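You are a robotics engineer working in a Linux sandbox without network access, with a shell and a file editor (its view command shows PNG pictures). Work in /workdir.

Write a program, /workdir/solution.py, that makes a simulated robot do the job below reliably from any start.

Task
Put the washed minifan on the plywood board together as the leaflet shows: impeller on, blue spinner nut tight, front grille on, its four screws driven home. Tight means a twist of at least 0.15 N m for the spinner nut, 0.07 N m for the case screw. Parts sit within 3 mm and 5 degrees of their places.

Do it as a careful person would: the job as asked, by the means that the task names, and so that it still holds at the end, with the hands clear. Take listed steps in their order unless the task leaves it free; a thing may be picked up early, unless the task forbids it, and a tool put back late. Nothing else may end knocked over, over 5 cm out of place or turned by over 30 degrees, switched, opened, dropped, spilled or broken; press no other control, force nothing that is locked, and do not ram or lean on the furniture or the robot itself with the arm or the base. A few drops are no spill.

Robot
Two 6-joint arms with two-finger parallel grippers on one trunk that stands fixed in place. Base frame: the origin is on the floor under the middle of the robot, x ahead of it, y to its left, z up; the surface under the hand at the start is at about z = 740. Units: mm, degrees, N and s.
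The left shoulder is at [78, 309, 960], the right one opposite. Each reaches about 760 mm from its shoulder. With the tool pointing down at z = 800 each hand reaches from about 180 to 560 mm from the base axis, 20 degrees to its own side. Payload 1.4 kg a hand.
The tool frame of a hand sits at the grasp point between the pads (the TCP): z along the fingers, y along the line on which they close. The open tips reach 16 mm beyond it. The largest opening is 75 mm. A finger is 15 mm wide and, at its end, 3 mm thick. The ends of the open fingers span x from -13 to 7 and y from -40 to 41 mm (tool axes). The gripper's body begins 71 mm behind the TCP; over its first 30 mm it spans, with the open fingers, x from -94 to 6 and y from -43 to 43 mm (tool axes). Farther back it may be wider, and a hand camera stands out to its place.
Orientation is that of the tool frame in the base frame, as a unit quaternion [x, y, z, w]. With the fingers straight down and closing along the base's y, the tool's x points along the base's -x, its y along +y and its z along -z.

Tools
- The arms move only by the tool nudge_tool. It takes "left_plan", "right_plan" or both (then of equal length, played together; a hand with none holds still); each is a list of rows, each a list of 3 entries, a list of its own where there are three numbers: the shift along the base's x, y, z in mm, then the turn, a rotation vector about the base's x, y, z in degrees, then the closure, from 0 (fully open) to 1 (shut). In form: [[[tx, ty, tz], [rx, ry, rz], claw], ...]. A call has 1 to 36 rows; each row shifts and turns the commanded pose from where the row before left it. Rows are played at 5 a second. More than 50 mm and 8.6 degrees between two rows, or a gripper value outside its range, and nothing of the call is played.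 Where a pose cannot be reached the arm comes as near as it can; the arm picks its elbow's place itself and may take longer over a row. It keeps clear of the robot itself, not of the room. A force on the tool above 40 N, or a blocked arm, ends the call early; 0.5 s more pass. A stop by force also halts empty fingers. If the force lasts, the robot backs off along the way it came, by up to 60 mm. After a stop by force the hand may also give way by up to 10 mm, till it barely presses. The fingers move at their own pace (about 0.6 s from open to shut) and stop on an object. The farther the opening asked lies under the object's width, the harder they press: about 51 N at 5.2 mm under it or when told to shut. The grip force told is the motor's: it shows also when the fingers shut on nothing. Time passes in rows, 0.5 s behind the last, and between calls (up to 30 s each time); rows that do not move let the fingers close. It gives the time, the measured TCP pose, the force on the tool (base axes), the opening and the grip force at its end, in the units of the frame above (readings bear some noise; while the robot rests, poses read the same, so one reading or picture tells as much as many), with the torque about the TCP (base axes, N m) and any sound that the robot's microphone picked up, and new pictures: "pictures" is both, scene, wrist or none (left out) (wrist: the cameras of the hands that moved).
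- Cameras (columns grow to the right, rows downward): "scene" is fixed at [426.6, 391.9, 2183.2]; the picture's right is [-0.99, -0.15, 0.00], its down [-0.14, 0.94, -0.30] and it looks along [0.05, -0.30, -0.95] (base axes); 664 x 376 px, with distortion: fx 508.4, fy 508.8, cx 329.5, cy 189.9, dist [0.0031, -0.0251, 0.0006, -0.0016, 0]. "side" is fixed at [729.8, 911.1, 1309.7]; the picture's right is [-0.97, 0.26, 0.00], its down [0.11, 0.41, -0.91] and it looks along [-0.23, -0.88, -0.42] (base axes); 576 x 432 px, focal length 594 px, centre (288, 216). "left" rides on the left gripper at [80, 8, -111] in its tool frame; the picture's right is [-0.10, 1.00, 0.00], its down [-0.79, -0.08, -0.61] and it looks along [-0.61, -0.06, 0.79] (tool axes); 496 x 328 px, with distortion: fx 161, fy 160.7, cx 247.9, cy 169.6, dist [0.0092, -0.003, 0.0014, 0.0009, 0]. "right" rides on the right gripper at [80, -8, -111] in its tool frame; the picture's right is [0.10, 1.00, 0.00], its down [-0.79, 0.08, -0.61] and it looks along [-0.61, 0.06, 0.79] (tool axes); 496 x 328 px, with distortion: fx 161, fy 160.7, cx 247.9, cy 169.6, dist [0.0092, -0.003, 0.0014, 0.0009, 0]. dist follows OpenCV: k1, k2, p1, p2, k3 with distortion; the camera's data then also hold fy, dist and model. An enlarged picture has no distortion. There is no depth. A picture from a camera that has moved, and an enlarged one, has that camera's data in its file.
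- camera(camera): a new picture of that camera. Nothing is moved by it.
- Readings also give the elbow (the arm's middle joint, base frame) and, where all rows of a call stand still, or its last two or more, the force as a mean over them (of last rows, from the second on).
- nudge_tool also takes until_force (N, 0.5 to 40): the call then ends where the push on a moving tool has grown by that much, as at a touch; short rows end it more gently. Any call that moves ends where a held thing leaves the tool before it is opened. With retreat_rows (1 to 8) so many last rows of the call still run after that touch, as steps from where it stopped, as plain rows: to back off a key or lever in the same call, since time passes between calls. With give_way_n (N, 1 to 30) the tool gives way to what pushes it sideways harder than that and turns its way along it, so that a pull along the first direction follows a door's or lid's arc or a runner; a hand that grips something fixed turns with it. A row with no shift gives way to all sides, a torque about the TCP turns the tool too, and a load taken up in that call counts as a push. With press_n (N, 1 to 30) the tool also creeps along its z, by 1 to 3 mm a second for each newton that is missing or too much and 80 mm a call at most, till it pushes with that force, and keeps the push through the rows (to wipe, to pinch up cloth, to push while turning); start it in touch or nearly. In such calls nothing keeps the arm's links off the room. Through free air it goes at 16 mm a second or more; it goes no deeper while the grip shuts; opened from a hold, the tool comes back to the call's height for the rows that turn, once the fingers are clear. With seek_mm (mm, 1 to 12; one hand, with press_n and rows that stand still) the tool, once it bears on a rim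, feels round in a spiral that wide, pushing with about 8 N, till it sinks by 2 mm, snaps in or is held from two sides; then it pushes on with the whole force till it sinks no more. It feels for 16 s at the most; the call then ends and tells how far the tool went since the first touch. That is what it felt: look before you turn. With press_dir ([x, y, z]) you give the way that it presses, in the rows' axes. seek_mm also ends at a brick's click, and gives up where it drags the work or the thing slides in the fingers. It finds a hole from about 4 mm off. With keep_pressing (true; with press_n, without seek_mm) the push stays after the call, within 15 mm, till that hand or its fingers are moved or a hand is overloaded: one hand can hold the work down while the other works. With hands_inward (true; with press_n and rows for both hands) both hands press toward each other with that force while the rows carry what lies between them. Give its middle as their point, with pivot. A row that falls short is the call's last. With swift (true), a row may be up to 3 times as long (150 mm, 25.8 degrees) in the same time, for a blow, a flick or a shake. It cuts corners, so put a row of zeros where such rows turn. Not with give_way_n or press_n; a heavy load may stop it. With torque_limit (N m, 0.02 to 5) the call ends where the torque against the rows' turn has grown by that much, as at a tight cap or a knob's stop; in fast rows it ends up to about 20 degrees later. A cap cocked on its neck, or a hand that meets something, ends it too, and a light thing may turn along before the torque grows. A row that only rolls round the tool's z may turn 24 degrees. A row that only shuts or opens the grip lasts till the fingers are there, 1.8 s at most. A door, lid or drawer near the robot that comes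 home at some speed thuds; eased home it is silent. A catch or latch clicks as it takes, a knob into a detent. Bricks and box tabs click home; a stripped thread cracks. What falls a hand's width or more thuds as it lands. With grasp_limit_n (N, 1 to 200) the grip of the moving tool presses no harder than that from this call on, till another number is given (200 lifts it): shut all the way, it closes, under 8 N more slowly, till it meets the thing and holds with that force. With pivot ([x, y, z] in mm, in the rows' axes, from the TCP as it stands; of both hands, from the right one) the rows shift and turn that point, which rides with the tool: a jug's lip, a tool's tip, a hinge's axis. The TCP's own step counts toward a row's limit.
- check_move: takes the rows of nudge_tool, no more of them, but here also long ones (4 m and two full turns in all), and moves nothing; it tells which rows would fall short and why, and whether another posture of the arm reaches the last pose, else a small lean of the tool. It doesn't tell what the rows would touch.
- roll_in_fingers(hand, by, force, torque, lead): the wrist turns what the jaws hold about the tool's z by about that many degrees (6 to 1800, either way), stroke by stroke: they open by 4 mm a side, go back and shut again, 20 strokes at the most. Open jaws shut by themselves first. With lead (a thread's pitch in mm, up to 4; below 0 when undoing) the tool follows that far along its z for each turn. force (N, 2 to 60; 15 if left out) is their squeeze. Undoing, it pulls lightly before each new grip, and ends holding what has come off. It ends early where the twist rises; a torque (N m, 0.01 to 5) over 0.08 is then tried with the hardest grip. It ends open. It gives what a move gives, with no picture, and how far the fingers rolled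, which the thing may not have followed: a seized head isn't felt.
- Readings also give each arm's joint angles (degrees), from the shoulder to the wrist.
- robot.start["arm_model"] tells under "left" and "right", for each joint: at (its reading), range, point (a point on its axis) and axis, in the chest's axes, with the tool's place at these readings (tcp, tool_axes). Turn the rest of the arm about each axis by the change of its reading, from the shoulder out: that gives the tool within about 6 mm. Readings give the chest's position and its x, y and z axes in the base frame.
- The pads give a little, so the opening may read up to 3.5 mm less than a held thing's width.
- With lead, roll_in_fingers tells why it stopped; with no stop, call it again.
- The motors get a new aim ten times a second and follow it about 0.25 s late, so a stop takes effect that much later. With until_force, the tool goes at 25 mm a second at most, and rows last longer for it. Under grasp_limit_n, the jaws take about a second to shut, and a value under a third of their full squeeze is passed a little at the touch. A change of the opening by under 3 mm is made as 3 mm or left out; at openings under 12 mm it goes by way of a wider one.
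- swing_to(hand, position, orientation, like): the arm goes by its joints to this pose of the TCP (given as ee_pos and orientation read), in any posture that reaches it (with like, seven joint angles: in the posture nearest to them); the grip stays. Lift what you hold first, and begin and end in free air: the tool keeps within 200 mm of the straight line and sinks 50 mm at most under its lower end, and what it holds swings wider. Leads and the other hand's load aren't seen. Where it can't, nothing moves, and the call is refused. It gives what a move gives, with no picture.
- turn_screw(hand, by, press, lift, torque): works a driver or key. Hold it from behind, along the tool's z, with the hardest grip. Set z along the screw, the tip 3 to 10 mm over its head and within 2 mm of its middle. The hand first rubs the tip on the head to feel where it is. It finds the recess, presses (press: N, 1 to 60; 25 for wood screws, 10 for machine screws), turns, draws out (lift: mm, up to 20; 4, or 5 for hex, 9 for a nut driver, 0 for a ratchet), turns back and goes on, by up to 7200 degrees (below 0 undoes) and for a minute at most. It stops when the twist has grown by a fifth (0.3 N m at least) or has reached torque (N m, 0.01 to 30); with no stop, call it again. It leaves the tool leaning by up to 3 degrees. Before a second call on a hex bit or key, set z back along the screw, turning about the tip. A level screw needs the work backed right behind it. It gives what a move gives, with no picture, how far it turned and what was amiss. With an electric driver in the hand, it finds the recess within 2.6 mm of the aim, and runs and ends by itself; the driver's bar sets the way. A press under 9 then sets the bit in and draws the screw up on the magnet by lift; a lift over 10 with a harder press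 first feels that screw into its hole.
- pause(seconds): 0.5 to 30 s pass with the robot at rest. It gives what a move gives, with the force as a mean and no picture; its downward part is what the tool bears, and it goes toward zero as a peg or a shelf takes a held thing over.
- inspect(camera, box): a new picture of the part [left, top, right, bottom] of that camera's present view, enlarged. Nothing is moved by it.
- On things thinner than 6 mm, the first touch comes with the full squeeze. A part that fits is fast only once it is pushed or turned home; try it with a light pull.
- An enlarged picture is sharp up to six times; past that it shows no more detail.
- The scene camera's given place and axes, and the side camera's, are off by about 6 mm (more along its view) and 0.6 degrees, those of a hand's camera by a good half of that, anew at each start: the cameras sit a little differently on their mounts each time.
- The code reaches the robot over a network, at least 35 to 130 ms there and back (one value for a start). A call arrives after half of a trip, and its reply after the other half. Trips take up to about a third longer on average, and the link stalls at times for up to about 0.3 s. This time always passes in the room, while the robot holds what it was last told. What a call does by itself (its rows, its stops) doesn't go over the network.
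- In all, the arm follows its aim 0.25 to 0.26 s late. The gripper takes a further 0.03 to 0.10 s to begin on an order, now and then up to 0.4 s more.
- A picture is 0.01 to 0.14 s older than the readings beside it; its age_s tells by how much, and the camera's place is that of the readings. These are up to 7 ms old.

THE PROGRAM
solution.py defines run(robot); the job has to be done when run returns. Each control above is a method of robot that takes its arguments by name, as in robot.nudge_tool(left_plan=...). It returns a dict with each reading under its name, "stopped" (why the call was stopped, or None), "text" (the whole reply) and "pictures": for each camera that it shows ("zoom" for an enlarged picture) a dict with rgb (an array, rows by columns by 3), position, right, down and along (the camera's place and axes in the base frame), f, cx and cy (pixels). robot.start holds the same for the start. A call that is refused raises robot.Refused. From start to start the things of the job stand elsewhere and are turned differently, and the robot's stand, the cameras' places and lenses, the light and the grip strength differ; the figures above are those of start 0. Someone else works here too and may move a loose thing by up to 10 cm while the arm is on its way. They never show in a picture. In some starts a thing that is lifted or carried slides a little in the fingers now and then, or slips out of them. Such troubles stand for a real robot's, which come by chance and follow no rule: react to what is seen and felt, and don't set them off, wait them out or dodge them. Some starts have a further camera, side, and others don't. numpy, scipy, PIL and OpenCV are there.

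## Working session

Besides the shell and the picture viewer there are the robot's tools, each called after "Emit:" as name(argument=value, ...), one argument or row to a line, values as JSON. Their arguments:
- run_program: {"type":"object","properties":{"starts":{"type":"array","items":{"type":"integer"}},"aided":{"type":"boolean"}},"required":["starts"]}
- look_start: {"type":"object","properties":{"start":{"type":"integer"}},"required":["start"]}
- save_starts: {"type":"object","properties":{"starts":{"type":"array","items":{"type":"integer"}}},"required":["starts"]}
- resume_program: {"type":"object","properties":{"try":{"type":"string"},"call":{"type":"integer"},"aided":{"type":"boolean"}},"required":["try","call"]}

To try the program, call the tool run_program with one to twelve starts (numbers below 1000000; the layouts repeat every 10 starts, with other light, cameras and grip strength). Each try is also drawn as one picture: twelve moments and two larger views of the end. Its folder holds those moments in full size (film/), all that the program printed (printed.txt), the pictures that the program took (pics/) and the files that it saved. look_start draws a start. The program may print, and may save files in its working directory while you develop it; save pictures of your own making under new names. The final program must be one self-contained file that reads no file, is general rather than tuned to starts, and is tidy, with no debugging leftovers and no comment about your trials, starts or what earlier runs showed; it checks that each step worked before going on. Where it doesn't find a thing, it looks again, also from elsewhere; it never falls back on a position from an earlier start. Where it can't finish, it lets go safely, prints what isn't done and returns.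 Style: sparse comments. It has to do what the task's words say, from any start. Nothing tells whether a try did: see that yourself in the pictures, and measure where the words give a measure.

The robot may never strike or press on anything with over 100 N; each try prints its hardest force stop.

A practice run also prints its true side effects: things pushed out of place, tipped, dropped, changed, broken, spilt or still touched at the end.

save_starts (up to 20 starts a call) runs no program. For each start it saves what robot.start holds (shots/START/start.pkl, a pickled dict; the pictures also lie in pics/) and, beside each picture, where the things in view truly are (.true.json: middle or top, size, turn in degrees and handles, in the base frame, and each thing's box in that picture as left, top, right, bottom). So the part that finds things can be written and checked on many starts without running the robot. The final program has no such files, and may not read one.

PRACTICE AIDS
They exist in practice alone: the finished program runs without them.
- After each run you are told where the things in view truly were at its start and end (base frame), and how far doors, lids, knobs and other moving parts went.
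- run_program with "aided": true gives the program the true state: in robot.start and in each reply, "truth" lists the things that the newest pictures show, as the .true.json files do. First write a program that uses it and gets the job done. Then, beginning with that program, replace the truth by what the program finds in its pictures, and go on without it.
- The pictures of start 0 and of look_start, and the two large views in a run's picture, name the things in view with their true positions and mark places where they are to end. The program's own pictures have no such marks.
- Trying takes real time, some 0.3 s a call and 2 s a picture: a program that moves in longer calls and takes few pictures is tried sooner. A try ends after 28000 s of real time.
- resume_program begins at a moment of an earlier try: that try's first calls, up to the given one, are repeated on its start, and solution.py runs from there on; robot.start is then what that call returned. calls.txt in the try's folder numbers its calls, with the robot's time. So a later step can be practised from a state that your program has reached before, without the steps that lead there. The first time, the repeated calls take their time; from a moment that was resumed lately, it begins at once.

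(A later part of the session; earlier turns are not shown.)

```bash
cd /workdir && cat src/f_loose.py src/g_fan.py
```

```text
# ---------------------------------------------------------------- loose things

class Part:
    """A loose thing.

    Its outline, the ball round it, the height and width of its grip and its outermost points; the patch
    that it makes in a picture, the end of the board where it lies, how it rests there and the turns to try.
    sure is the score from which a fit is believed, pad the point of the tool that takes it when it lies.
    """

    def __init__(self, name, model, middle, radius, grip, width, hull,
                 patch=None, side=1, rest=np.eye(4), turns=(0,), sure=0.55, pad=None, opening=None):
        self.name, self.model, self.middle, self.radius, self.hull = name, model, middle * Z, radius, np.array(hull)
        self.grip, self.width, self.opening = grip * Z, width, opening or width + 24
        self.patch, self.side, self.rest, self.turns, self.sure, self.pad = patch, side, rest, turns, sure, pad


def circle(radius):
    return [radius * rot(Z * a)[:, 0] for a in range(0, 360, 30)]


IMPELLER = Part("impeller", impeller, 22, 35, 18, 32, circle(70), (Ground.white, 8500, 10), sure=0.75)
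NUT = Part("spinner nut", nut, 10, 25, 6.5, 27.5, [0 * Z], (Ground.blue, 800, 2), -1)
GRILLE = Part("grille", grille, 13, 140, 19, 42, circle(130), (Ground.yellow, 36000, 14), -1, shift(z=6.7), (0, 30, 60))
DRIVER = Part("screwdriver", screwdriver, 102, 120, DRIVER_REACH, 34, [0 * Z, 100 * Z, 205 * Z], (Ground.black, 2100, 4), 1,
              pose((-157, 0, 7), rot(Y * 87.5)), (0, 180), 0.6, (0, 0, 6))
STANDING_SCREW = Part("screw", screw_in_holder, -14, 18, -6, 9, [-SCREW * Z], opening=22)
SET_SCREW = Part("screw", head_on_ear, 0, 10, -5, 9, [-SCREW * Z], opening=16)
HELD_SCREW = Part("screw", screw, -9, 12, -3, 9, [-SCREW * Z], opening=13.5)
LYING_SCREW = Part("screw", screw, -9, 12, -2.3, 9, [-SCREW * Z], (Ground.pale, 110, 2), 1,
                   pose((7.5, 0, 5.1), rot(Y * 81.6)), (0, 180), 0.65, (2.5, 0, 12.5), 20)
LOOKOUTS = (200, -20), (100, -130), (280, 60), (0, 100), (-150, -100), (-250, 60)


def look(hand, part, guess, doubt, tries=3):
    """The part's pose as the hand sees it near the guess, or None."""
    radius = part.radius + 2.5 * np.sqrt(doubt[0, 0])
    fit = Fit(hand.shot(at(guess, part.middle), radius), part.model, guess, doubt, tries)
    return fit.pose if fit.score > min(part.sure - 0.03, 0.6) and fit.count > 25 else None


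def search(hand, part):
    """Looks over the board and the table for the part, then at it from close by."""
    mask, area, bridge = part.patch
    doubt = carried(spread(*2 * [min(part.radius / 2, 12)], 3, 0.6, 0.6, 10 if len(part.turns) > 1 else 0.1), part.rest)
    for x, y in LOOKOUTS:
        spot = at(hand.board, (part.side * x, y, -RIM_HEIGHT))
        if not look_from(hand, spot, 380, 5):
            continue
        shot = hand.shot(spot, 160) if area < 500 else hand.shot()
        ground = Ground(shot, hand.board, at(part.rest, part.middle)[2] - RIM_HEIGHT, 450, 280)
        ground.seen &= np.linalg.norm(ground.points[..., :2], axis=2) > 125
        for point, way in list(ground.blobs(mask(ground), area, bridge))[:3]:
            lower = BOARD * (abs(point[:2]) > BOARD_SIZE / 2).any()
            point = shot.on_plane(shot.pixel(at(hand.board, point)), hand.board, point[2] - lower)
            if not look_from(hand, at(hand.board, point), 170 + part.radius, 5):
                continue
            close = hand.shot(at(hand.board, point), 1.2 * part.radius + 30)
            guesses = [hand.board @ shift(*point[:2], -RIM_HEIGHT - lower) @ spin(way + a) @ part.rest for a in part.turns]
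            fit = max((Fit(close, part.model, guess, doubt, 6) for guess in guesses), key=lambda fit: fit.score)
            if fit.score > part.sure and fit.count > 40:
                return fit.pose
    raise Failed(f"the {part.name} was not found")


def least_lean(hand, points, swings=(0,)):
    """The most upright lean at which the hand reaches all the points at ease, also when swung round them."""
    reaches = lambda lean: all(hand.room(gripping(p, hand.toward(p) + a, lean), 24) > 4 for p in points for a in swings)
    return next((lean for lean in range(10, 48, 2) if reaches(lean)), 48)


def comes_down(hand, grip):
    return hand.clear(grip) and hand.can(shift(z=35) @ grip, grip)


def upright_grip(hand, part, seen, place, swings=(0,)):
    """A way to take the standing part, as a function of its pose, with which it can be stood at the place."""
    point = at(seen, part.grip)
    lean = max(least_lean(hand, [point + 35 * Z]), least_lean(hand, [place + part.grip + z * Z for z in (0, 30)], swings))
    for aside in sorted(range(-90, 91, 15), key=abs):
        yaw = hand.toward(point) + aside
        if comes_down(hand, gripping(point, yaw, lean)):
            return lambda T: gripping(at(T, part.grip), yaw, lean)
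    return None


def holds(hand, part):
    return abs(hand.gap + 1.5 - part.width) < 3.5


def take(hand, part, seen, grip, force=35):
    """Takes the part up from about where it was seen. True if it is then the hand's load."""
    hand.travel(shift(z=35) @ grip(seen), gap=part.opening)
    seen = look(hand, part, seen, carried(spread(5, 5, 2.5, 0.5, 0.5, 1), part.rest))
    if seen is None:
        return False
    hand.move(shift(z=20) @ grip(seen), grip(seen), pace=(7, 4), rest=1)
    for _ in range(2):
        hand.settle(grip(seen), within=0.8)
        before, closer = grip(seen), look(hand, part, seen, carried(spread(1.5, 0.4), part.rest))
        seen = seen if closer is None else closer
        if norm(offset(before, grip(seen))[:3]) < 1.5:
            break
    held, source = inv(hand.pose) @ seen, inv(hand.board) @ seen
    held[1, 3] -= at(held, part.grip)[1]
    hand.move(gap=0, rest=1, grasp_limit_n=force)
    if holds(hand, part):
        hand.homes.setdefault(part.name, source)
        if not hand.move(shift(z=25) @ hand.pose, pace=(5, 4)) and holds(hand, part):
            hand.load = Load(hand, part, held, source)
            return True
    hand.move(gap=part.opening, rest=1)
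    return False


class Load:
    """A part in a hand, to be brought upright over a spot of the fan. Heights are those of its origin over that spot."""

    def __init__(self, hand, part, held, source, spot=0 * Z):
        self.hand, self.part, self.held, self.source = hand, part, held, source
        self.spot, self.frame, self.yaw = spot, hand.board, hand.toward(at(hand.board, spot))

    @property
    def hull(self):
        return at(self.held, self.part.hull)

    def goal(self, z, swing=0, aside=0 * Z):
        T = self.frame @ pose(self.spot + aside + z * Z)
        now = heading(np.cross((T @ inv(self.held))[:3, 1], Z))
        turn = self.yaw + swing - now
        return T @ spin(turn - wrap(turn, 90) if self.part is GRILLE else turn) @ inv(self.held)

    def place(self):
        return at(inv(self.frame) @ self.hand.pose, self.held[:3, 3]) - self.spot

    def swing(self):
        return wrap(heading(np.cross(self.hand.pose[:3, 1], Z)) - self.yaw)

    def in_hand(self):
        """Looks how the part sits in the fingers. False if it is not there."""
        for doubt, tries in ((spread(1, 1.5), 3), (spread(5, 5), 18)) if holds(self.hand, self.part) else ():
            seen = look(self.hand, self.part, self.hand.pose @ self.held, carried(doubt, pose(-self.part.grip)), tries)
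            if seen is not None:
                self.held = inv(self.hand.pose) @ seen
                return True
        return False

    def set_on(self, hover, above, passed, seat, swing=0):
        """Lowers the part toward its seat till it has passed a height, anew where it catches. False if it does not."""
        hand, ahead = self.hand, rot(Z * (self.yaw + swing)) @ X @ self.frame[:3, :3]
        hand.travel(self.goal(hover, swing), -RIM_HEIGHT)
        swing = self.swing()
        for step in (0, 0, -1.5, 1.5, -3, 3):
            if not self.in_hand():
                break
            seen = sight(hand)
            self.frame = hand.board if seen is None else seen
            hand.settle(self.goal(above, swing, step * ahead), self.held[:3, 3])
            hand.move(self.goal(seat - 4, swing, step * ahead), pace=(2, 2), rest=1)
            if self.place()[2] > seat + 0.5:
                hand.move(*(self.goal(seat - 4, swing, step * ahead + p) for p in circle(2.5) + [0 * Z]), rest=1)
            if self.place()[2] < passed:
                return holds(hand, self.part)
            hand.move(self.goal(hover, swing), pace=(5, 4))
        return False

    def draw_tight(self, turn, twist):
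        """Turns on in small steps till the wrist feels the twist. False if the stroke ends before that."""
        last = 0
        for swing in np.arange(self.swing() - 1, -DRIVER_SWING, -5):
            turn(swing, rest=2)
            if last + self.hand.twist > 2 * twist:
                return True
            last = self.hand.twist
        return False

    def let_go(self):
        self.hand.release(self.part.opening)

    def lay(self, place=None):
        """Lays the part down at a pose on the board, or where it was taken."""
        hand, place = self.hand, self.source if place is None else place
        goal = lambda z: hand.board @ shift(z=z) @ place @ inv(self.held)
        if hand.gap > 2 and not hand.travel(goal(25), -RIM_HEIGHT):
            self.in_hand()
            hand.settle(goal(12), within=1)
            hand.move(goal(-3), pace=(3, 2), rest=1)
        self.let_go()


def lying_grip(part, turn, lean):
    """A grip on a lying part, as a function of its pose. With turn 180 its tip is on the camera's side."""
    return lambda T: pose(at(T, part.grip), leaning(heading(-T[:3, 2]) + turn, lean)) @ pose(np.negative(part.pad))


def free_places(hand, part, grip, near):
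    """Poses in which the part lies free on the board and the grip reaches it, the least turned first."""
    places = [shift(x, y, -RIM_HEIGHT) @ spin(a) @ pose(-at(part.rest, part.middle) * X) @ part.rest
              for x in range(170, 300 if part is DRIVER else 240, 30) for y in (0, 30, 60) for a in range(0, 360, 15)]
    for place in sorted(places, key=lambda T: between(T[:3, 2], near[:3, 2]) + 0.2 * norm(T[:2, 3] - near[:2, 3])):
        p = at(place, np.linspace(part.hull[0], part.hull[-1], 12))[:, :2]
        free = (abs(p) < BOARD_SIZE / 2 - 20).all() and np.hypot(*p.T).min() > 145
        if free and np.linalg.norm(p[:, None] - HOLDERS[:, :2], axis=2).min() > 55:
            T = grip(hand.board @ place)
            if min(hand.room(T), hand.room(shift(z=35) @ T)) > 14 and comes_down(hand, T):
                yield place


def move_lying(hand, part, seen, places):
    """Moves a lying part to the first of the places to which a grip leads."""
    grips = [lying_grip(part, turn, lean) for lean in (0, 20, 35, -20) for turn in (0, 180)]
    grips = [grip for grip in grips if comes_down(hand, grip(seen))]
    for place in places if grips else ():
        for grip in (grip for grip in grips if comes_down(hand, grip(hand.board @ place))):
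            if take(hand, part, seen, grip):
                hand.load.lay(place)
            return
    raise Failed(f"the {part.name} lies out of reach")


def take_lying(hand, part, grip, force=35):
    """Takes a lying part by this grip, after laying it handier if need be."""
    for _ in range(6):
        seen = search(hand, part)
        if hand.room(grip(seen)) < 5 or not comes_down(hand, grip(seen)):
            move_lying(hand, part, seen, free_places(hand, part, grip, inv(hand.board) @ seen))
        elif take(hand, part, seen, grip, force):
            return
    raise Failed(f"the {part.name} could not be picked up")


# ---------------------------------------------------------------- impeller, nut and grille

IMPELLER_SEAT, NUT_START, NUT_SEAT, NUT_PITCH, NUT_TWIST = -41, -5.5, -11, 1.0, 0.3


def pick(hand, part, swings=(0,), seen=None):
    """Takes the part from where it was seen or is found, so that it can be put on the fan."""
    for _ in range(4):
        seen = search(hand, part) if seen is None else seen
        grip = upright_grip(hand, part, seen, hand.board[:3, 3], swings)
        if grip is None:
            raise Failed(f"the {part.name} lies out of reach")
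        if take(hand, part, seen, grip):
            return hand.load
        seen = None
    raise Failed(f"the {part.name} could not be picked up")


def on_shaft(hand, part, seat):
    """The part's pose on the shaft, or None, and whether it is down on its seat."""
    for aside in (0, 30, -30):
        seated = inspect_fan(hand, (230, 25, aside)) @ shift(z=seat)
        seen = look(hand, part, seated, spread(0.4, 0.4, 6, 0.5, 0.5, 0.1), 6)
        if seen is not None and norm(offset(seated, seen)[:3]) < 4:
            return seen, True
    return seen, False


def put_impeller(hand):
    seen = None
    for _ in range(4):
        load, seen = pick(hand, IMPELLER, seen=seen), None
        if not load.set_on(25, 4, -6, -8):
            load.lay()
            continue
        hand.move(load.goal(IMPELLER_SEAT - 5), pace=(3, 2), rest=1)
        load.let_go()
        seen, seated = on_shaft(hand, IMPELLER, IMPELLER_SEAT)
        if seated:
            return hand.park()
    raise Failed("the impeller does not go onto its shaft")


def arc(step, start, end, pose_at):
    return [pose_at(a) for a in np.linspace(start, end, int(np.ceil(abs(end - start) / step)) + 1)[1:]]


def run_nut_down(load):
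    """Turns the nut on by quarter turns. True once it is tight."""
    hand, top = load.hand, min(load.place()[2], NUT_START + 1)
    for stroke in range(45):
        z = top - min(stroke * NUT_PITCH / 4, NUT_START - NUT_SEAT + 1)
        turn = lambda end, **how: hand.move(*arc(7.6, load.swing(), end, lambda a: load.goal(z - 3, a)), **how)
        if (turn(-45, torque_limit=0.15) or hand.twist > 0.15) and load.draw_tight(turn, NUT_TWIST):
            return True
        hand.move(load.goal(z - 0.5, load.swing()), gap=38, rest=1)
        hand.move(*arc(15, load.swing(), 45, lambda a: load.goal(z - 0.5, a)), pace=(50, 20), swift=True)
        hand.catch_up(0.4)
        hand.move(load.goal(z - 0.5, 45), gap=0, rest=1, grasp_limit_n=45)
        if not holds(hand, NUT):
            break
    return False


def put_nut(hand):
    calibrate(hand)
    for _ in range(4):
        load = pick(hand, NUT, (-45, 45))
        if not load.set_on(12, 4, -3.5, NUT_START, 45):
            load.lay()
            continue
        hand.load = None
        try:
            tight = run_nut_down(load)
        finally:
            load.let_go()
        seen, seated = on_shaft(hand, NUT, NUT_SEAT)
        if tight and seated:
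            return
        if seen is not None:
            raise Failed("the spinner nut does not come tight on the impeller")
    raise Failed("the spinner nut does not go onto the shaft")


def on_cage(hand):
    """The grille's pose on the cage, or None, and whether it sits there with its ears over the bosses."""
    for aside in (0, 30, -30):
        seen = look(hand, GRILLE, hand.board, spread(4, 2), 18) if look_from(hand, hand.board[:3, 3], 270, 25, aside) else None
        if seen is not None and (abs(offset(hand.board, seen)) < (4, 4, 3.5, 1.5, 1.5, 1.5)).all():
            return seen, True
    return seen, False


def put_grille(hand, other):
    seen = None
    for _ in range(4):
        load, seen = pick(hand, GRILLE, seen=seen), None
        if not load.set_on(32, 10, 3, 0):
            load.lay(hand.homes[GRILLE.name])
            inspect_fan(hand)
            continue
        load.let_go()
        seen, seated = on_cage(hand)
        if seated:
            hand.fan = other.fan = grille
            return hand.park()
    raise Failed("the grille does not sit on the cage")
```

```bash
cd /workdir && cat src/h_screws.py src/i_drive.py src/j_run.py
```

```text
# ---------------------------------------------------------------- the screws

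HEAD_LOOSE, HEAD_HOME = 14.3, 10.0


def farthest_first(hand, points):
    return sorted(map(tuple, points), key=lambda p: -norm(at(hand.board, p) - hand.base))


def take_standing(hand, part, top, hole):
    seen = hand.board @ pose(top)
    grip = upright_grip(hand, part, seen, at(hand.board, hole + SCREW * Z))
    return grip is not None and take(hand, part, seen, grip)


def fetch_screw(hand, full, hole):
    """Takes a screw from one of the full holders, or else one that has fallen."""
    for holder in 2 * full:
        if take_standing(hand, STANDING_SCREW, holder + STANDING * Z, hole):
            return full.remove(holder)
    full.clear()
    take_lying(hand, LYING_SCREW, lying_grip(LYING_SCREW, 180, -18))


def stand_screw(hand, hole):
    """Stands the held screw in the hole. A hand that lies flat for that comes from outside the grille."""
    load = hand.load = Load(hand, HELD_SCREW, hand.load.held, hand.load.source, hole + SCREW * Z)
    inward = wrap(heading(hand.board[:3, :3] @ -hole) - load.yaw)
    swing = np.clip(inward, -45, 45) if between(load.held[:3, 2], -Z) > 55 else 0
    if hand.clear(load.goal(-8, swing)) and load.set_on(20, 9, 0.5, HEAD_LOOSE - SCREW, swing):
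        load.let_go()
        return True
    load.lay()
    return False


def crossing(rays, points):
    """The point nearest to the lines through the points along the rays."""
    across = [np.eye(3) - np.outer(ray, ray) for ray in rays]
    return np.linalg.solve(sum(across), sum(P @ p for P, p in zip(across, points)))


def find_heads(hand):
    """For each hole, where a head stands at it in the fan's frame, as seen from three sides, or None."""
    lines = {tuple(hole): [] for hole in HOLES}
    for aside in (-40, 0, 40):
        fan = inspect_fan(hand, (310, 25 if aside else 5, aside))
        for hole, found in lines.items():
            seen = look(hand, SET_SCREW, fan @ pose(hole + HEAD_LOOSE * Z), spread(2.5, 2.5, 2, 0.5, 0.5, 0.1), 6)
            if seen is not None:
                top, eye = at(inv(fan), [seen[:3, 3], at(hand.pose, hand.mount[:3, 3])])
                found.append((unit(top - eye), top))
    tops = {hole: crossing(*zip(*found)) if len(found) > 1 else None for hole, found in lines.items()}
    return {hole: top if top is not None and top[2] > HEAD_HOME else None for hole, top in tops.items()}


def put_screw(hand, full, hole, astray):
    """Puts a screw in the hole: the one that stands astray beside it, if there is one."""
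    for _ in range(5):
        if astray is None:
            fetch_screw(hand, full, hole)
        elif not take_standing(hand, SET_SCREW, astray, hole):
            return
        source = hand.load.source[:3, 3]
        if stand_screw(hand, hole) or astray is not None:
            return
        full += [holder for holder in map(tuple, HOLDERS) if norm(source - holder) < 20]
    raise Failed("a screw does not go into its hole")


def put_screws(hand):
    inspect_fan(hand)
    full, wrong = farthest_first(hand, HOLDERS), dict.fromkeys(map(tuple, HOLES))
    for play in (2.0, 2.3, 2.6, 3.0):
        for hole in farthest_first(hand, wrong):
            put_screw(hand, full, np.array(hole), wrong[hole])
        wrong = {hole: top for hole, top in find_heads(hand).items() if top is None or norm((top - hole)[:2]) > play}
        if not wrong:
            return
    raise Failed("not all screws stand in their holes")


# ---------------------------------------------------------------- driving
# The wrist cannot stand over the long driver, so the hand holds it from the side and swings round the screw.

HOVER, SCREW_PITCH, PUSH, SCREW_TWIST = 4.5, 0.7, 10, 0.22
FRONT_VIEWS = (400, 30, 30), (400, 30, 22), (400, 30, 38), (400, 30, 12)
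SIDE_VIEWS = (420, 30, -40, 45), (440, 30, -30, 45), (420, 30, -50, 40)
DRIVING_GRIP = lying_grip(DRIVER, 180, DRIVER_LEAN - 90)


class Drive(Load):
    """The screwdriver at work on one screw, under the eye of the other hand. Heights are the tip's over the head."""

    def __init__(self, hand, eye, hole):
        super().__init__(hand, DRIVER, hand.load.held, hand.load.source, hole + HEAD_LOOSE * Z)
        self.eye, self.hole, self.seen, self.drift, self.engaged = eye, hole, eye.board, np.zeros(3), False

    def tip(self):
        return inv(self.frame) @ self.hand.pose @ self.held

    def sight_tip(self):
        """From where the eye is: its ray, the screw's head and the driver's pose, in the board's frame."""
        shot = self.eye.shot(at(self.seen, self.hole + 60 * Z), 60)
        for wider in (1, 3):
            doubt = carried(wider ** 2 * spread(4, 4, 3, 2, 2, 0.1), shift(z=-DRIVER_REACH))
            tip = Fit(shot, driver_tip, self.seen @ self.tip(), doubt, 18 * wider)
            if tip.score > 0.55:
                break
        shot.hide(at(tip.pose, [p + z * Z for p in circle(3.5) for z in (2, 40)]))
        top = Fit(shot, head_on_ear, self.seen @ pose(self.spot), spread(1.5, 1.5, 2, 0.5, 0.5, 0.1), 6)
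        if min(top.score, tip.score) < 0.5:
            return None
        top, tip, camera = (inv(self.seen) @ T for T in (top.pose, tip.pose, shot.camera))
        return unit(tip[:3, 3] - camera[:3, 3]), top[:3, 3], tip

    def sight_from(self, views):
        for view in views:
            if holds(self.hand, DRIVER) and look_from(self.eye, at(self.eye.board, self.hole + 40 * Z), *view):
                seen = sight(self.eye)
                self.seen = self.eye.board if seen is None else seen
                found = self.sight_tip()
                if found:
                    return found
        raise Failed("the screwdriver's tip is not to be seen over the screw")

    def regrip(self, way, tilt=np.eye(3)):
        """Takes it that the tip lies this way from the head, and that the driver is tilted so much further."""
        self.held = inv(self.hand.pose) @ self.frame @ pose(self.spot + way, tilt @ self.tip()[:3, :3])

    def aim(self):
        """Measures from two sides how the driver stands over the screw. Returns how high the head is."""
        rays, tops, tips = zip(self.sight_from(FRONT_VIEWS), self.sight_from(SIDE_VIEWS))
        axis = unit(np.cross(*(np.cross(ray, T[:3, 2]) for ray, T in zip(rays, tips))))
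        self.regrip(crossing(rays, [T[:3, 3] - top for T, top in zip(tips, tops)]),
                    rot(np.degrees(np.cross(self.tip()[:3, 2], axis * np.sign(axis[2])))))
        return crossing(rays, tops)[2]

    def descent(self):
        return [self.goal(HOVER + z, 45) for z in (5, 2, 0.5, 0)]

    def hover(self):
        """Brings the tip over the recess: the arm tells its height, and one picture the rest."""
        for _ in range(5):
            ray, top, tip = self.sight_tip() or self.sight_from(SIDE_VIEWS)
            surprise = tip[:3, 3] - top - self.place()
            self.regrip(self.place() + 0.7 * (surprise - ray * surprise[2] / ray[2]))
            self.hand.catch_up(0.6)
            if norm(self.place()[:2]) < 1.4:
                return
            self.hand.move(self.goal(HOVER + 5, 45), *self.descent())

    def pressed(self, T, share=1.0):
        return self.hand.pushing(T, self.held[:3, 3], -share * PUSH * Z)

    def land(self):
        """Sets the tip into the recess and presses on it. Returns how high it then stands."""
        self.hover()
        self.hand.move(self.goal(2, 45), self.goal(0, 45), *(self.pressed(self.goal(-3 * k, 45), k) for k in (0.1, 0.4, 1)))
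        return self.place()[2]

    def turn(self, end, **how):
        """Swings the hand round the screw. drift learns how the tip seems to wander in a quarter turn."""
        start, place = self.swing(), self.place()
        turned = lambda a: rot(Z * (a - start)) @ place + self.drift * (start - a) / 90
        stopped = self.hand.move(*arc(7.6, start, end, lambda a: self.pressed(self.goal(0, a, turned(a)))), pace=(30, 8.5), **how)
        if start - self.swing() > 20 and not stopped:
            self.drift += np.clip(self.place() - turned(self.swing()), -2, 2) * 0.7
        return stopped

    def stroke(self):
        """A quarter turn, the first one in steps so that the cross drops in. True if the twist has begun to rise."""
        ends, self.engaged = (-45,) if self.engaged else (15, -15, -45), True
        return any(self.turn(end, torque_limit=0.15) or self.hand.twist > 0.13 for end in ends)

    def lift(self, *onward):
        """Draws the tip out of the recess and swings back."""
        swing, place = self.swing(), self.place()
        out = self.pressed(self.goal(0, swing, place), 0.4), self.goal(2, swing, place), self.goal(5, swing, place * (X + Y))
        self.hand.move(*out, *arc(19, swing - 1, 45, lambda a: self.goal(12, a)), *onward, pace=(50, 20), swift=True)

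    def strokes(self, count):
        """Turns the screw on for as long as the tip lands as deep as before. True once it is tight."""
        self.hand.catch_up(1)
        self.hand.move(self.goal(12, 45), *self.descent())
        lowest, highest, tight = -6.5, 1, False
        for left in reversed(range(count)):
            z = self.land()
            if not lowest < z < highest:
                break
            if self.stroke():
                tight = self.draw_tight(self.turn, SCREW_TWIST)
                break
            lowest, highest = z - 1.8, z + 1.3
            self.spot[2] = max(self.spot[2] - SCREW_PITCH / 4, HEAD_HOME)
            if left:
                self.lift(*self.descent())
        self.lift()
        return tight

    def run_down(self):
        """Drives the screw home. The driver shifts in the fingers, so it is measured anew every few strokes."""
        self.hand.travel(self.goal(18, 45), -RIM_HEIGHT)
        self.aim()
        tight = 0
        for _ in range(14):
            tight = tight + 1 if self.strokes(7) else 0
            if self.aim() < HEAD_HOME + 1.4 * tight and tight:
                return
            if tight > 1:
                break
        raise Failed("a screw does not go home")


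def drive_screw(hand, eye, hole):
    """Drives one screw, with a new grip on the screwdriver where the old one fails."""
    for last in (False, False, True):
        if not hand.load:
            take_lying(hand, DRIVER, DRIVING_GRIP, 200)
        hand.load = Drive(hand, eye, hole)
        try:
            hand.load.run_down()
            return eye.park()
        except Failed:
            if last:
                raise
            eye.park()
            hand.load.lay()


def drive_screws(hand, eye):
    for hole in HOLES[[2, 0, 3, 1]]:
        drive_screw(hand, eye, hole)


def return_driver(hand):
    """Lays the screwdriver where it was first taken from."""
    home = hand.homes.get(DRIVER.name)
    for _ in range(4):
        if home is None:
            return
        seen = search(hand, DRIVER)
        miss = inv(hand.board @ home) @ seen
        if norm(at(miss, DRIVER.middle) - DRIVER.middle) < 18 and between(miss[:3, 2], Z) < 12:
            return
        move_lying(hand, DRIVER, seen, [home])
    raise Failed("the screwdriver is not back in its place")


# ---------------------------------------------------------------- the job

def empty(hand):
    if hand.load:
        hand.load.lay()


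def run(robot):
    left, right = Hand(robot, "left"), Hand(robot, "right")
    work = [("board in reach", draw_board, left, right), ("impeller on", put_impeller, right),
            ("spinner nut tight", put_nut, left), ("grille on", put_grille, left, right),
            ("screws in", put_screws, right), ("screws driven home", drive_screws, right, left)]
    clearing = [("left hand empty", empty, left), ("left hand clear", left.park), ("right hand empty", empty, right),
                ("screwdriver back", return_driver, right), ("board back", return_board, right), ("right hand clear", right.park)]

    def succeeds(name, step, *hands):
        try:
            step(*hands)
        except (Failed, robot.Refused) as trouble:
            print(f"Not done: {name} ({trouble}).")
            return False
        print(f"Done: {name}.")
        return True

    while work and succeeds(*work.pop(0)):
        pass
    for name, *_ in work:
        print(f"Not done: {name}.")
    for step in clearing:
        succeeds(*step)
```

```bash
cd /workdir && cat dev/mk.sh dev/watch.py dev/e31.py dev/hooks.py; cat dev/w.py dev/lg.py dev/dm.py dev/pv.py dev/vz.py
```

```text
#!/bin/bash
cd /workdir; cat src/*.py dev/hooks.py "$@" > solution.py; python3 -m py_compile solution.py
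def wrapf(name, show, owner=None):
    f = getattr(owner, name) if owner else globals()[name]
    def g(*a, **k):
        try: r = f(*a, **k)
        except Failed as e: log('>>', name, 'FAILED', e); raise
        try: log('>>', name, *show(r, *a, **k))
        except Exception as e: log('>> showerr', name, repr(e))
        return r
    g.__name__ = name
    setattr(owner, name, g) if owner else globals().__setitem__(name, g)
LAST = {}
_getattr = Spy.__getattr__
def _ga(s, k):
    f = _getattr(s, k)
    if k not in ('inspect', 'camera'): return f
    def g(**kw):
        o = f(**kw); LAST.update(truth(o)); return o
    return g
Spy.__getattr__ = _ga
def tr(*names): return [(n[:9], [(t['centre'], t['yaw'], t['tilt']) for t in LAST.get(n, [])]) for n in names]
def trs(p): return [(t['centre'], t['yaw'], t['tilt']) for t in LAST.get('case screw', []) if norm((np.array(t['centre']) - p)[:2]) < 25]
TRUE = {'impeller': 'fan impeller', 'spinner nut': 'spinner nut', 'grille': 'front grille', 'screw': 'case screw', 'screwdriver': 'cross screwdriver'}
now = lambda h: 't%.0f' % h.robot.last.get('time', h.reply['time'])
wrapf('slide_board', lambda r, h, way: (now(h), way, h.board[:3, 3], heading(h.board[:3, 0]), tr('motor cage')))
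wrapf('calibrate', lambda r, h: (now(h), h.side, h.bias, h.board[:3, 3], tr('motor cage')))
wrapf('search', lambda r, h, p: (now(h), p.name, at(r, p.middle), 'on board', at(inv(h.board) @ r, p.middle), heading(r[:3, 2]), tr(TRUE[p.name])))
wrapf('take', lambda r, h, p, *a: (now(h), p.name, r, h.gap, h.load and h.load.held[:3, 3]))
wrapf('set_on', lambda r, s, *a: (now(s.hand), s.part.name, r, s.place(), 'tilt', between((s.hand.pose @ s.held)[:3, 2], Z)), Load)
wrapf('in_hand', lambda r, s: (s.part.name, r, s.held[:3, 3], s.held[:3, 2]), Load)
wrapf('lay', lambda r, s, *a: (now(s.hand), s.part.name), Load)
wrapf('draw_tight', lambda r, s, *a: (now(s.hand), r, s.swing(), s.hand.twist, s.place()), Load)
wrapf('run_nut_down', lambda r, s: (now(s.hand), r, s.place()))
wrapf('on_shaft', lambda r, h, p, z: (now(h), p.name, r[1], r[0] is not None and offset(h.board @ shift(z=z), r[0]), tr(TRUE[p.name], 'motor cage')))
wrapf('on_cage', lambda r, h: (now(h), r[1], r[0] is not None and offset(h.board, r[0]), tr('front grille', 'motor cage')))
wrapf('find_heads', lambda r, h: (now(h), [(None if t is None else t - k, trs(at(h.board, k))) for k, t in (h.shot() and r).items()]))
wrapf('aim', lambda r, s: (now(s.hand), s.hole[:2], 'top %.2f spot %.2f' % (r, s.spot[2]), s.place(), 'tilt %.1f' % between(s.tip()[:3, 2], Z), s.held[:3, 3], trs(at(s.hand.board, s.hole))), Drive)
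wrapf('sight_tip', lambda r, s: (r and (r[1] - s.spot, r[2][:3, 3] - r[1] - s.place()), trs(at(s.hand.board, s.hole))), Drive)
wrapf('land', lambda r, s: (now(s.hand), s.place(), s.hand.force[2], s.hand.twist), Drive)
wrapf('turn', lambda r, s, *a, **k: ('%.0f' % s.swing(), s.place(), 'drift', s.drift, 'tw', s.hand.twist, s.hand.force[2], 'STOP' if r else ''), Drive)
wrapf('strokes', lambda r, s, n: (now(s.hand), r), Drive)
wrapf('drive_screw', lambda r, h, e, hole: (now(h), hole, trs(at(h.board, hole))))
for _k in ('draw_board', 'put_impeller', 'put_nut', 'put_grille', 'put_screws', 'drive_screws', 'return_driver', 'return_board'):
    wrapf(_k, lambda r, *h: (now(h[0]), 'call', h[0].robot.n))
_run = run
DROPS = {}
_travel = Hand.travel
def _dtravel(s, goal, height=80, gap=None):
    if s.robot.last.get('time', 0) > LIMIT[0]: LIMIT[0] += 200; raise Failed('time')
    if s.load and DROPS.get(s.load.part.name):
        k = DROPS[s.load.part.name].pop(0)
        if k is not None:
            r = s.route(goal, height); s.move(*r[:max(int(len(r) * k), 1)]); s.move(gap=s.load.part.opening, rest=2); s.move(gap=0, rest=3)
            snap(s, 'drop_%d' % s.robot.n, None, 0); log('>> DROPPED', s.load.part.name, at(inv(s.board), s.pose[:3, 3]), tr(TRUE[s.load.part.name]))
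            return 'left the tool'
    return _travel(s, goal, height, gap)
Hand.travel = _dtravel
_ground = Ground.__init__
def _kground(s, shot, frame, z, *a):
    _ground(s, shot, frame, z, *a); _n[0] += 1; keep(shot, 'g%03d_%d' % (_n[0], z))
Ground.__init__ = _kground
LIMIT = [1150]
def run(robot):
    global put_impeller, put_nut, drive_screws
    robot = Spy(robot); n = which(robot); log('START', n)
    full = Drive.run_down
    def short(s):
        if norm(s.hole - HOLES[n % 4]) < 1: return full(s)
        s.hand.travel(s.goal(18, 45), -RIM_HEIGHT); s.aim(); s.strokes(2)
    Drive.run_down = short
    if n == 10: DROPS.update({'impeller': [0.1], 'spinner nut': [0.1], 'grille': [0.05], 'screw': [0.1, None, 0.25, None, None, None]})
    if n == 13:
        DROPS.update({'screw': [0.1, 0.2, 0.25]}); put_impeller = lambda h: h.park(); put_nut = calibrate
    _run(robot)


# ======== development only
import pickle, time, sys
np.set_printoptions(precision=2, suppress=True, linewidth=190)
_log = None; _n = [0]; _t0 = time.time()
def log(*a):
    global _log
    _log = _log or open('log.txt', 'w')
    print(*a, file=_log, flush=True)
class Spy:
    def __init__(s, r): s.r = r; s.n = 0; s.last = r.start
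    def __getattr__(s, k):
        f = getattr(s.r, k)
        if not callable(f) or k == 'Refused': return f
        def g(**kw):
            o = f(**kw); s.n += 1; s.last = o; return o
        return g
def truth(o):
    th = {}
    for t in o.get('truth', []): th.setdefault(t['name'], []).append(t)
    return th
_move = Hand.move
def _lmove(s, *a, **k):
    r = _move(s, *a, **k); o = s.reply; b = inv(s.board) @ s.pose
    log('#%d %s t%.1f %s at' % (s.robot.n, sys._getframe(1).f_code.co_name, o['time'], s.side[0]), b[:3, 3], 'err', s.reading[:3, 3] - s.aim[:3, 3], rotvec(s.reading @ inv(s.aim)),
        'F', s.force, 'M', o[s.side + '_moment'], 'gap', s.gap, o[s.side + '_grasp_force'], r or '', note(o))
    return r
Hand.move = _lmove
_fit = Fit.__init__
def _lfit(s, shot, model, guess, doubt, tries=4):
    t = time.time(); _fit(s, shot, model, guess, doubt, tries); _n[0] += 1
    name = 'f%03d_%s' % (_n[0], model.__name__.strip('<>'))
    log('   ', name, 'score %.2f n %d' % (s.score, s.count), 'off', offset(guess, s.pose), '%.1fs' % (time.time() - t))
    pickle.dump(dict(rgb=cv2.imencode('.png', shot.rgb.astype(np.uint8))[1], free=cv2.imencode('.png', shot.free)[1], f=shot.f, centre=shot.centre, camera=shot.camera, guess=guess, doubt=doubt, tries=tries,
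                     pose=s.pose, score=s.score, information=s.information, meta=getattr(shot, 'meta', None), model=model.__name__, pixel=Edges(shot, model, s.pose).pixel), open(name + '.pkl', 'wb'))
Fit.__init__ = _lfit
def keep(shot, name):
    pickle.dump(dict(rgb=cv2.imencode('.png', shot.rgb.astype(np.uint8))[1], free=cv2.imencode('.png', shot.free)[1], f=shot.f, centre=shot.centre, camera=shot.camera, meta=getattr(shot, 'meta', None)), open(name + '.pkl', 'wb'))
def true_board(o):
    t = truth(o).get('fan board'); return t and (t[0]['centre'], t[0]['yaw'])
def note(o):
    return ' | '.join(l for l in o['text'].split('\n') if not l.startswith(('left_', 'right_', 'time:', 'chest', 'truth', 'left joints', 'right joints')) and l.strip())[:330]
import base64, zlib
def checkpoint(robot, name, hands, **more):
    st = {h.side: {k: v for k, v in h.__dict__.items() if k not in ('robot', 'reply', 'wide', 'claw_')} for h in hands}
    for h in hands: st[h.side]['wide'] = (h.wide.f, h.wide.centre, h.wide.free.shape)
    pickle.dump(dict(call=robot.n, hands=st, more=more), open('ck_%s.pkl' % name, 'wb')); log('CHECKPOINT', name, robot.n)
def restore(robot):
    d = pickle.loads(base64.b64decode(STATE)); hs = []; robot.n = d['call']
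    for side in ('left', 'right'):
        h = Hand.__new__(Hand); h.__dict__.update(d['hands'][side]); h.robot = robot; f, c, sh = h.wide
        h.wide = Shot(dict(rgb=np.zeros(sh + (3,)), f=f, cx=c[0], cy=c[1]), np.eye(4)); h.reply = robot.start; hs.append(h)
    return hs[0], hs[1], d['more']
def tell(robot, *names):
    for t in robot.last.get('truth', []):
        if t['name'] in names: log('      TRUE', t['name'], t['centre'], t['yaw'], t['tilt'], t['foot_top_z'])
def snap(hand, name, point, radius):
    s = hand.shot(point, radius); keep(s, name); return s
_shot = Hand.shot
def _lshot(s, *a, **k):
    r = _shot(s, *a, **k); o = s.robot.last; z = o['pictures']['zoom']
    r.meta = dict(side=s.side, base=s.base, joints=s.joints, bias=s.bias, mount=s.mount, board=s.board, gap=s.gap, aim=s.aim, q7=s.reply[s.side + '_joint angles'], nominal=Shot(z).camera, hand=s.pose)
    return r
Hand.shot = _lshot
def which(robot):
    return {(427, 392, 2183): 0, (-199, 170, 1553): 1, (663, -369, 1670): 2, (495, -937, 1241): 3, (-372, 214, 1212): 4, (483, 953, 1227): 5, (186, 120, 1801): 6, (109, -720, 1111): 7, (-183, 270, 1545): 8, (190, -966, 1233): 9, (894, 807, 1130): 10, (702, 894, 1215): 11, (316, 79, 1820): 12, (515, -924, 1279): 13, (636, 1013, 1180): 14, (-556, -30, 1401): 15, (118, -960, 1170): 16, (244, -753, 1199): 17, (-376, 247, 1176): 18, (355, -676, 1396): 19}.get(tuple(round(x) for x in robot.start['pictures']['scene']['position']), -1)
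import sys,re
# w.py RUN from to [names]  -> watch lines
f=f'/workdir/runs/{sys.argv[1]}/log.txt'; a,b=sys.argv[2:4]; names=sys.argv[4].split(',') if len(sys.argv)>4 else None; on=a=='-'; n=0
for l in open(f):
    m=re.match(r'#(\d+)',l)
    if m: n=int(m[1])
    w=l.split()
    if on and (l.startswith('>>') and (not names or w[1] in names) or m and 'stopped' in l and 'torque' not in l or names and re.sub(r'f\d+_','f_',w[0]) in names):
        l=re.sub(r'(\d\.\d)\d+',r'\1',l) if not l.startswith('  ') else l
        print(n,re.sub(r'\.0\b','',re.sub(r'\[ +','[',re.sub(r' +',' ',l.rstrip())))[:330].replace('>> ',''))
    if l.startswith('>> '+a): on=True
    if l.startswith('>> '+b): break
import sys,re
f=sys.argv[1]; f=f if f.endswith('.txt') else f'/workdir/runs/{f}/log.txt'
a=int(sys.argv[2]) if len(sys.argv)>2 else 0; b=int(sys.argv[3]) if len(sys.argv)>3 else 10**9
skip=sys.argv[4].split(',') if len(sys.argv)>4 else []
n=a if a==0 else -1
for l in open(f):
    m=re.match(r'#(\d+) (\S+)',l)
    if m: n=int(m[1])
    if a<=n<=b and not (m and (m[2] in skip or '#' in skip) and 'stopped' not in l and 'reach' not in l and 'sound' not in l):
        l=re.sub(r'\[ +','[',re.sub(r' +',' ',l.rstrip())); l=re.sub(r'(\d\.\d)\d+',r'\1',l) if m else l
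        print(l[:260])
import sys,re,numpy as np
# per stroke: moments in hand axes (forward, left) and places
run,a,b=sys.argv[1],int(sys.argv[2]),int(sys.argv[3]); nums=lambda s:np.array([float(x) for x in re.findall(r'-?\d+\.?\d*(?:e-?\d+)?',s)])
L=open(f'/workdir/runs/{run}/log.txt').read().split('\n'); n=0; out=''
for l in L:
    if l.startswith('>> slide_board') and n<200: g=re.findall(r'\[([^\]]*)\] (-?[\d.]+)',l)[0]; B=nums(g[0]); yaw=float(g[1])
    m=re.match(r'#(\d+) (\S+) t(\S+) r at \[(.*?)\] err \[(.*?)\] \[(.*?)\] F \[(.*?)\] M \[(.*?)\] gap (\S+) (\S+)',l)
    if m: n=int(m[1]); F,M=nums(m[7]),nums(m[8]); grip=m[9]+'/'+m[10]
    if l.startswith('>> aim t'):
        h=nums(re.findall(r'\[(.*?)\]',l)[0]); p=B[0]+1j*B[1]+(h[0]+1j*h[1])*np.exp(1j*np.radians(yaw)); tw=np.degrees(np.angle(p-(60-300j)))
        if a<=n<=b: out+='\n%d AIM %s grip %s'%(n,re.sub(' +',' ',l[l.index('top'):l.index('[(')] if '[(' in l else l),grip)
    if not a<=n<=b: continue
    if m and m[2]=='hover': out+='\n   again'
    for k in ('land','turn'):
        if l.startswith('>> '+k):
            sw=45 if k=='land' else float(l.split()[2]); p=nums(re.findall(r'\[(.*?)\]',l)[0]); e=np.exp(-1j*np.radians(tw+sw))
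            mm=(M[0]+1j*M[1])*e; pp=(p[0]+1j*p[1])*np.exp(1j*np.radians(yaw))*e
            out+=('\n%d'%n if k=='land' else ' |')+' %3.0f p %4.1f %4.1f %4.1f M %5.2f %5.2f %5.2f F%3.0f'%(sw,pp.real,pp.imag,p[2],mm.real,mm.imag,M[2],F[2])
print(out)
exec(open('/workdir/dev/vz.py').read())
cols,s=int(sys.argv[1]),float(sys.argv[2]); mont([picture(f,s,dots=not os.environ.get('RAW')) for f in sys.argv[3:]],cols,'/workdir/v/a.png')
import sys,json,pickle,glob,os,time
sys.path.insert(0,'/workdir/dev')
from mont import mont
for f in sorted(glob.glob('/workdir/src/*.py')): exec(compile(open(f).read(),f,'exec'))
np.set_printoptions(precision=2,suppress=True,linewidth=170)
def overlay(shot,items,s=1.5,gamma=1):
    im=np.ascontiguousarray((255*(shot.rgb[...,::-1]/255)**gamma).astype(np.uint8)); im[shot.free==0]//=2
    im=cv2.resize(im,None,fx=s,fy=s,interpolation=cv2.INTER_CUBIC)
    for (model,T),col in zip(items,[(255,0,255),(255,255,0),(0,0,255)]):
        for u,v in (Edges(shot,model,T).pixel+.5)*s-.5: cv2.circle(im,(int(u*16),int(v*16)),14,col,-1,cv2.LINE_AA,4)
    return im
def marks(shot,model,T,s=3,gamma=1,crop=None,tone=None):
    im=np.ascontiguousarray((255*(shot.rgb[...,::-1]/255)**gamma).astype(np.uint8))
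    if tone: im=cv2.cvtColor(cv2.normalize(shot.tone(tone),None,0,255,cv2.NORM_MINMAX).astype(np.uint8),cv2.COLOR_GRAY2BGR)
    im[shot.free==0]//=2
    im=cv2.resize(im,None,fx=s,fy=s,interpolation=cv2.INTER_CUBIC); e=Edges(shot,model,T)
    if len(e.points)<1: return im
    a,f,g=e.nearest(shot,2)
    for (u,v),k,w in zip((e.pixel+.5)*s-.5,f,a): cv2.circle(im,(int(u*16),int(v*16)),20,(0,0,255) if not k else (0,200,0) if abs(w)<.8 else (255,0,255),-1,cv2.LINE_AA,4)
    if crop is not None:
        lo=np.maximum((e.pixel.min(0)-crop)*s,0).astype(int); hi=((e.pixel.max(0)+crop)*s).astype(int); im=im[lo[1]:hi[1],lo[0]:hi[0]]
    return np.ascontiguousarray(im)
def diagnose(items,model,reach=2.5):
    """items: (shot,T). per call site in the model: share found, median offset px and mm"""
    import inspect, collections
    acc=collections.defaultdict(list)
    for shot,T in items:
        o=Outline(at(inv(T),shot.camera[:3,3])); sites=[]; add=o.add
        def spy(*a,**k):
            f=sys._getframe(1)
            while 'b_vision' in f.f_code.co_filename: f=f.f_back
            sites.append((f.f_code.co_filename,f.f_lineno)); add(*a,**k)
        o.add=spy; model(o)
        for site,part in zip(sites,o.parts):
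            if len(part[0])==0: continue
            e=Edges(shot,lambda q:q.parts.append(part),T)
            if len(e.points)==0: continue
            a,f,g=e.nearest(shot,reach); d=shot.local(at(T,e.points))[:,2]/shot.f
            acc[site]+=list(zip(a,f,g,a*d))
    import linecache
    for site,v in sorted(acc.items()):
        v=np.array(v); k=v[:,1]>0
        if k.any(): print('%4d found %.2f px %5.2f mm %5.2f mad %.2f con %.2f |'%(len(v),k.mean(),np.median(v[k,0]),np.median(v[k,3]),np.median(abs(v[k,0]-np.median(v[k,0]))),np.median(v[k,2])),linecache.getline(*site).strip()[:80])
def load(f):
    d=pickle.load(open(f,'rb')); s=Shot(dict(rgb=cv2.imdecode(d['rgb'],1),f=d['f'],cx=d['centre'][0],cy=d['centre'][1]),d['camera']); s.free=cv2.imdecode(d['free'],0); return s,d
def picture(f,s=1,gamma=.8,dots=True):
    shot,d=load(f); im=np.ascontiguousarray((255*(shot.rgb[...,::-1]/255)**gamma).astype(np.uint8))
    im=cv2.resize(im,None,fx=s,fy=s,interpolation=cv2.INTER_CUBIC if s>=1 else cv2.INTER_AREA)
    if dots:
        for u,v in (d.get('pixel',np.zeros((0,2)))+.5)*s-.5: cv2.circle(im,(int(u*16),int(v*16)),12,(255,0,255),-1,cv2.LINE_AA,4)
    cv2.putText(im,f.split('start')[-1][:-4]+' %.2f'%d.get('score',0),(4,14),0,.45,(255,255,0),1,cv2.LINE_AA)
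    return im
```

```bash
cd /workdir && for s in 2 9 1; do echo == $s; cat runs/033_start$s/printed.txt | tail -12; python3 dev/w.py 033_start$s drive_screws xxx | cut -c1-260; done
```

```text
== 2
Done: board in reach.
Done: impeller on.
Done: spinner nut tight.
Done: grille on.
Done: screws in.
Done: screws driven home.
Done: left hand empty.
Done: left hand clear.
Done: right hand empty.
Done: screwdriver back.
Not done: board back (the board does not go back to its place).
Done: right hand clear.
671 in_hand screwdriver True [138.7 0.8 76.7] [-0.8 -0. -0.4]
679 lay t1048 screwdriver
684 search t1056 screwdriver [587.2 -264.7 756.1] on board [265.8 57.6 -83.2] -113.3 [('cross scr', [([584, -263, 769], 66, 0)])]
702 take t1071 screwdriver True 32.5 [-158.4 0.5 13.6]
703 in_hand screwdriver True [-157.7 -2.4 16.5] [1. 0 -0]
709 lay t1082 screwdriver
714 search t1088 screwdriver [547.3 -335.8 754] on board [327.6 4.4 -85.2] -169.7 [('cross scr', [([545, -334, 769], 10, 0)])]
714 return_driver t1088 call 715
730 slide_board t1114 [-76.9 86.2 0. ] [518.5 58.7 841] -76.8 [('motor cag', [([526, 59, 797], -77, 0)])]
746 slide_board t1135 [-14.4 27.1 0. ] [519.4 58.6 841] -76.9 [('motor cag', [([527, 59, 797], -77, 0)])]
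762 slide_board t1157 [-14.6 26.6 0. ] [519.5 58.8 841] -77 [('motor cag', [([527, 59, 797], -77, 0)])]
778 slide_board t1178 [-14.2 26.7 0. ] [519.7 59.3 841] -77 [('motor cag', [([527, 59, 797], -77, 0)])]
778 return_board FAILED the board does not go back to its place
== 9
Done: board in reach.
Done: impeller on.
Done: spinner nut tight.
Done: grille on.
Done: screws in.
Done: screws driven home.
Done: left hand empty.
Done: left hand clear.
Done: right hand empty.
Done: screwdriver back.
Not done: board back (the board does not go back to its place).
Done: right hand clear.
648 in_hand screwdriver True [142 1.4 75.8] [-0.8 -0 -0.4]
654 lay t991 screwdriver
659 search t999 screwdriver [503.4 -349.8 756.5] on board [257.9 34.2 -83.7] -128.1 [('cross scr', [([501, -349, 769], 51, 0)])]
674 take t1011 screwdriver True 32.3 [-155.8 -0.7 16.1]
675 in_hand screwdriver True [-156.3 -4.2 17.7] [1. 0 -0]
682 lay t1023 screwdriver
690 search t1032 screwdriver [460.4 -412.2 756.3] on board [326.3 1.5 -83.8] 170.3 [('cross scr', [([457, -409, 769], -10, 0)])]
690 return_driver t1032 call 691
706 slide_board t1058 [-122.6 99.6 0. ] [614.3 14.7 841] -98.7 [('motor cag', [([624, 11, 797], -99, 0)])]
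722 slide_board t1076 [-3.5 12.3 -0. ] [615.2 14.5 841] -98.8 [('motor cag', [([624, 11, 797], -99, 0)])]
739 slide_board t1096 [-3.4 11.6 -0. ] [615.2 14.3 841] -98.8 [('motor cag', [([624, 11, 797], -99, 0)])]
755 slide_board t1114 [-3.5 11.6 -0. ] [615.7 13.9 841] -98.8 [('motor cag', [([624, 11, 797], -99, 0)])]
755 return_board FAILED the board does not go back to its place
== 1
Done: board in reach.
Done: impeller on.
Done: spinner nut tight.
Done: grille on.
Done: screws in.
Done: screws driven home.
Done: left hand empty.
Not done: left hand clear (time).
Done: right hand empty.
Not done: screwdriver back (the screwdriver was not found).
Done: board back.
Done: right hand clear.
770 in_hand screwdriver True [134.1 -0.1 65.6] [-0.9 -0. -0.4]
778 lay t1184 screwdriver
783 search t1193 screwdriver [336.3 -234.8 760.6 ] on board [251.8 60.1 -80] -108.7 [('cross scr', [([336, -234, 769], 69, 22)])]
801 take t1205 screwdriver True 33.2 [-151.7 -0.9 -37.3]
802 in_hand screwdriver True [-153.1 -5.4 -36.1] [0.9 0 0.2]
808 lay t1220 screwdriver
836 search FAILED the screwdriver was not found
836 return_driver FAILED the screwdriver was not found
852 slide_board t1275 [-81 74.3 -0. ] [590.5 -38.6 840.6] -140.9 [('motor cag', [([594, -50, 797], -142, 0)])]
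852 return_board t1275 call 853
```

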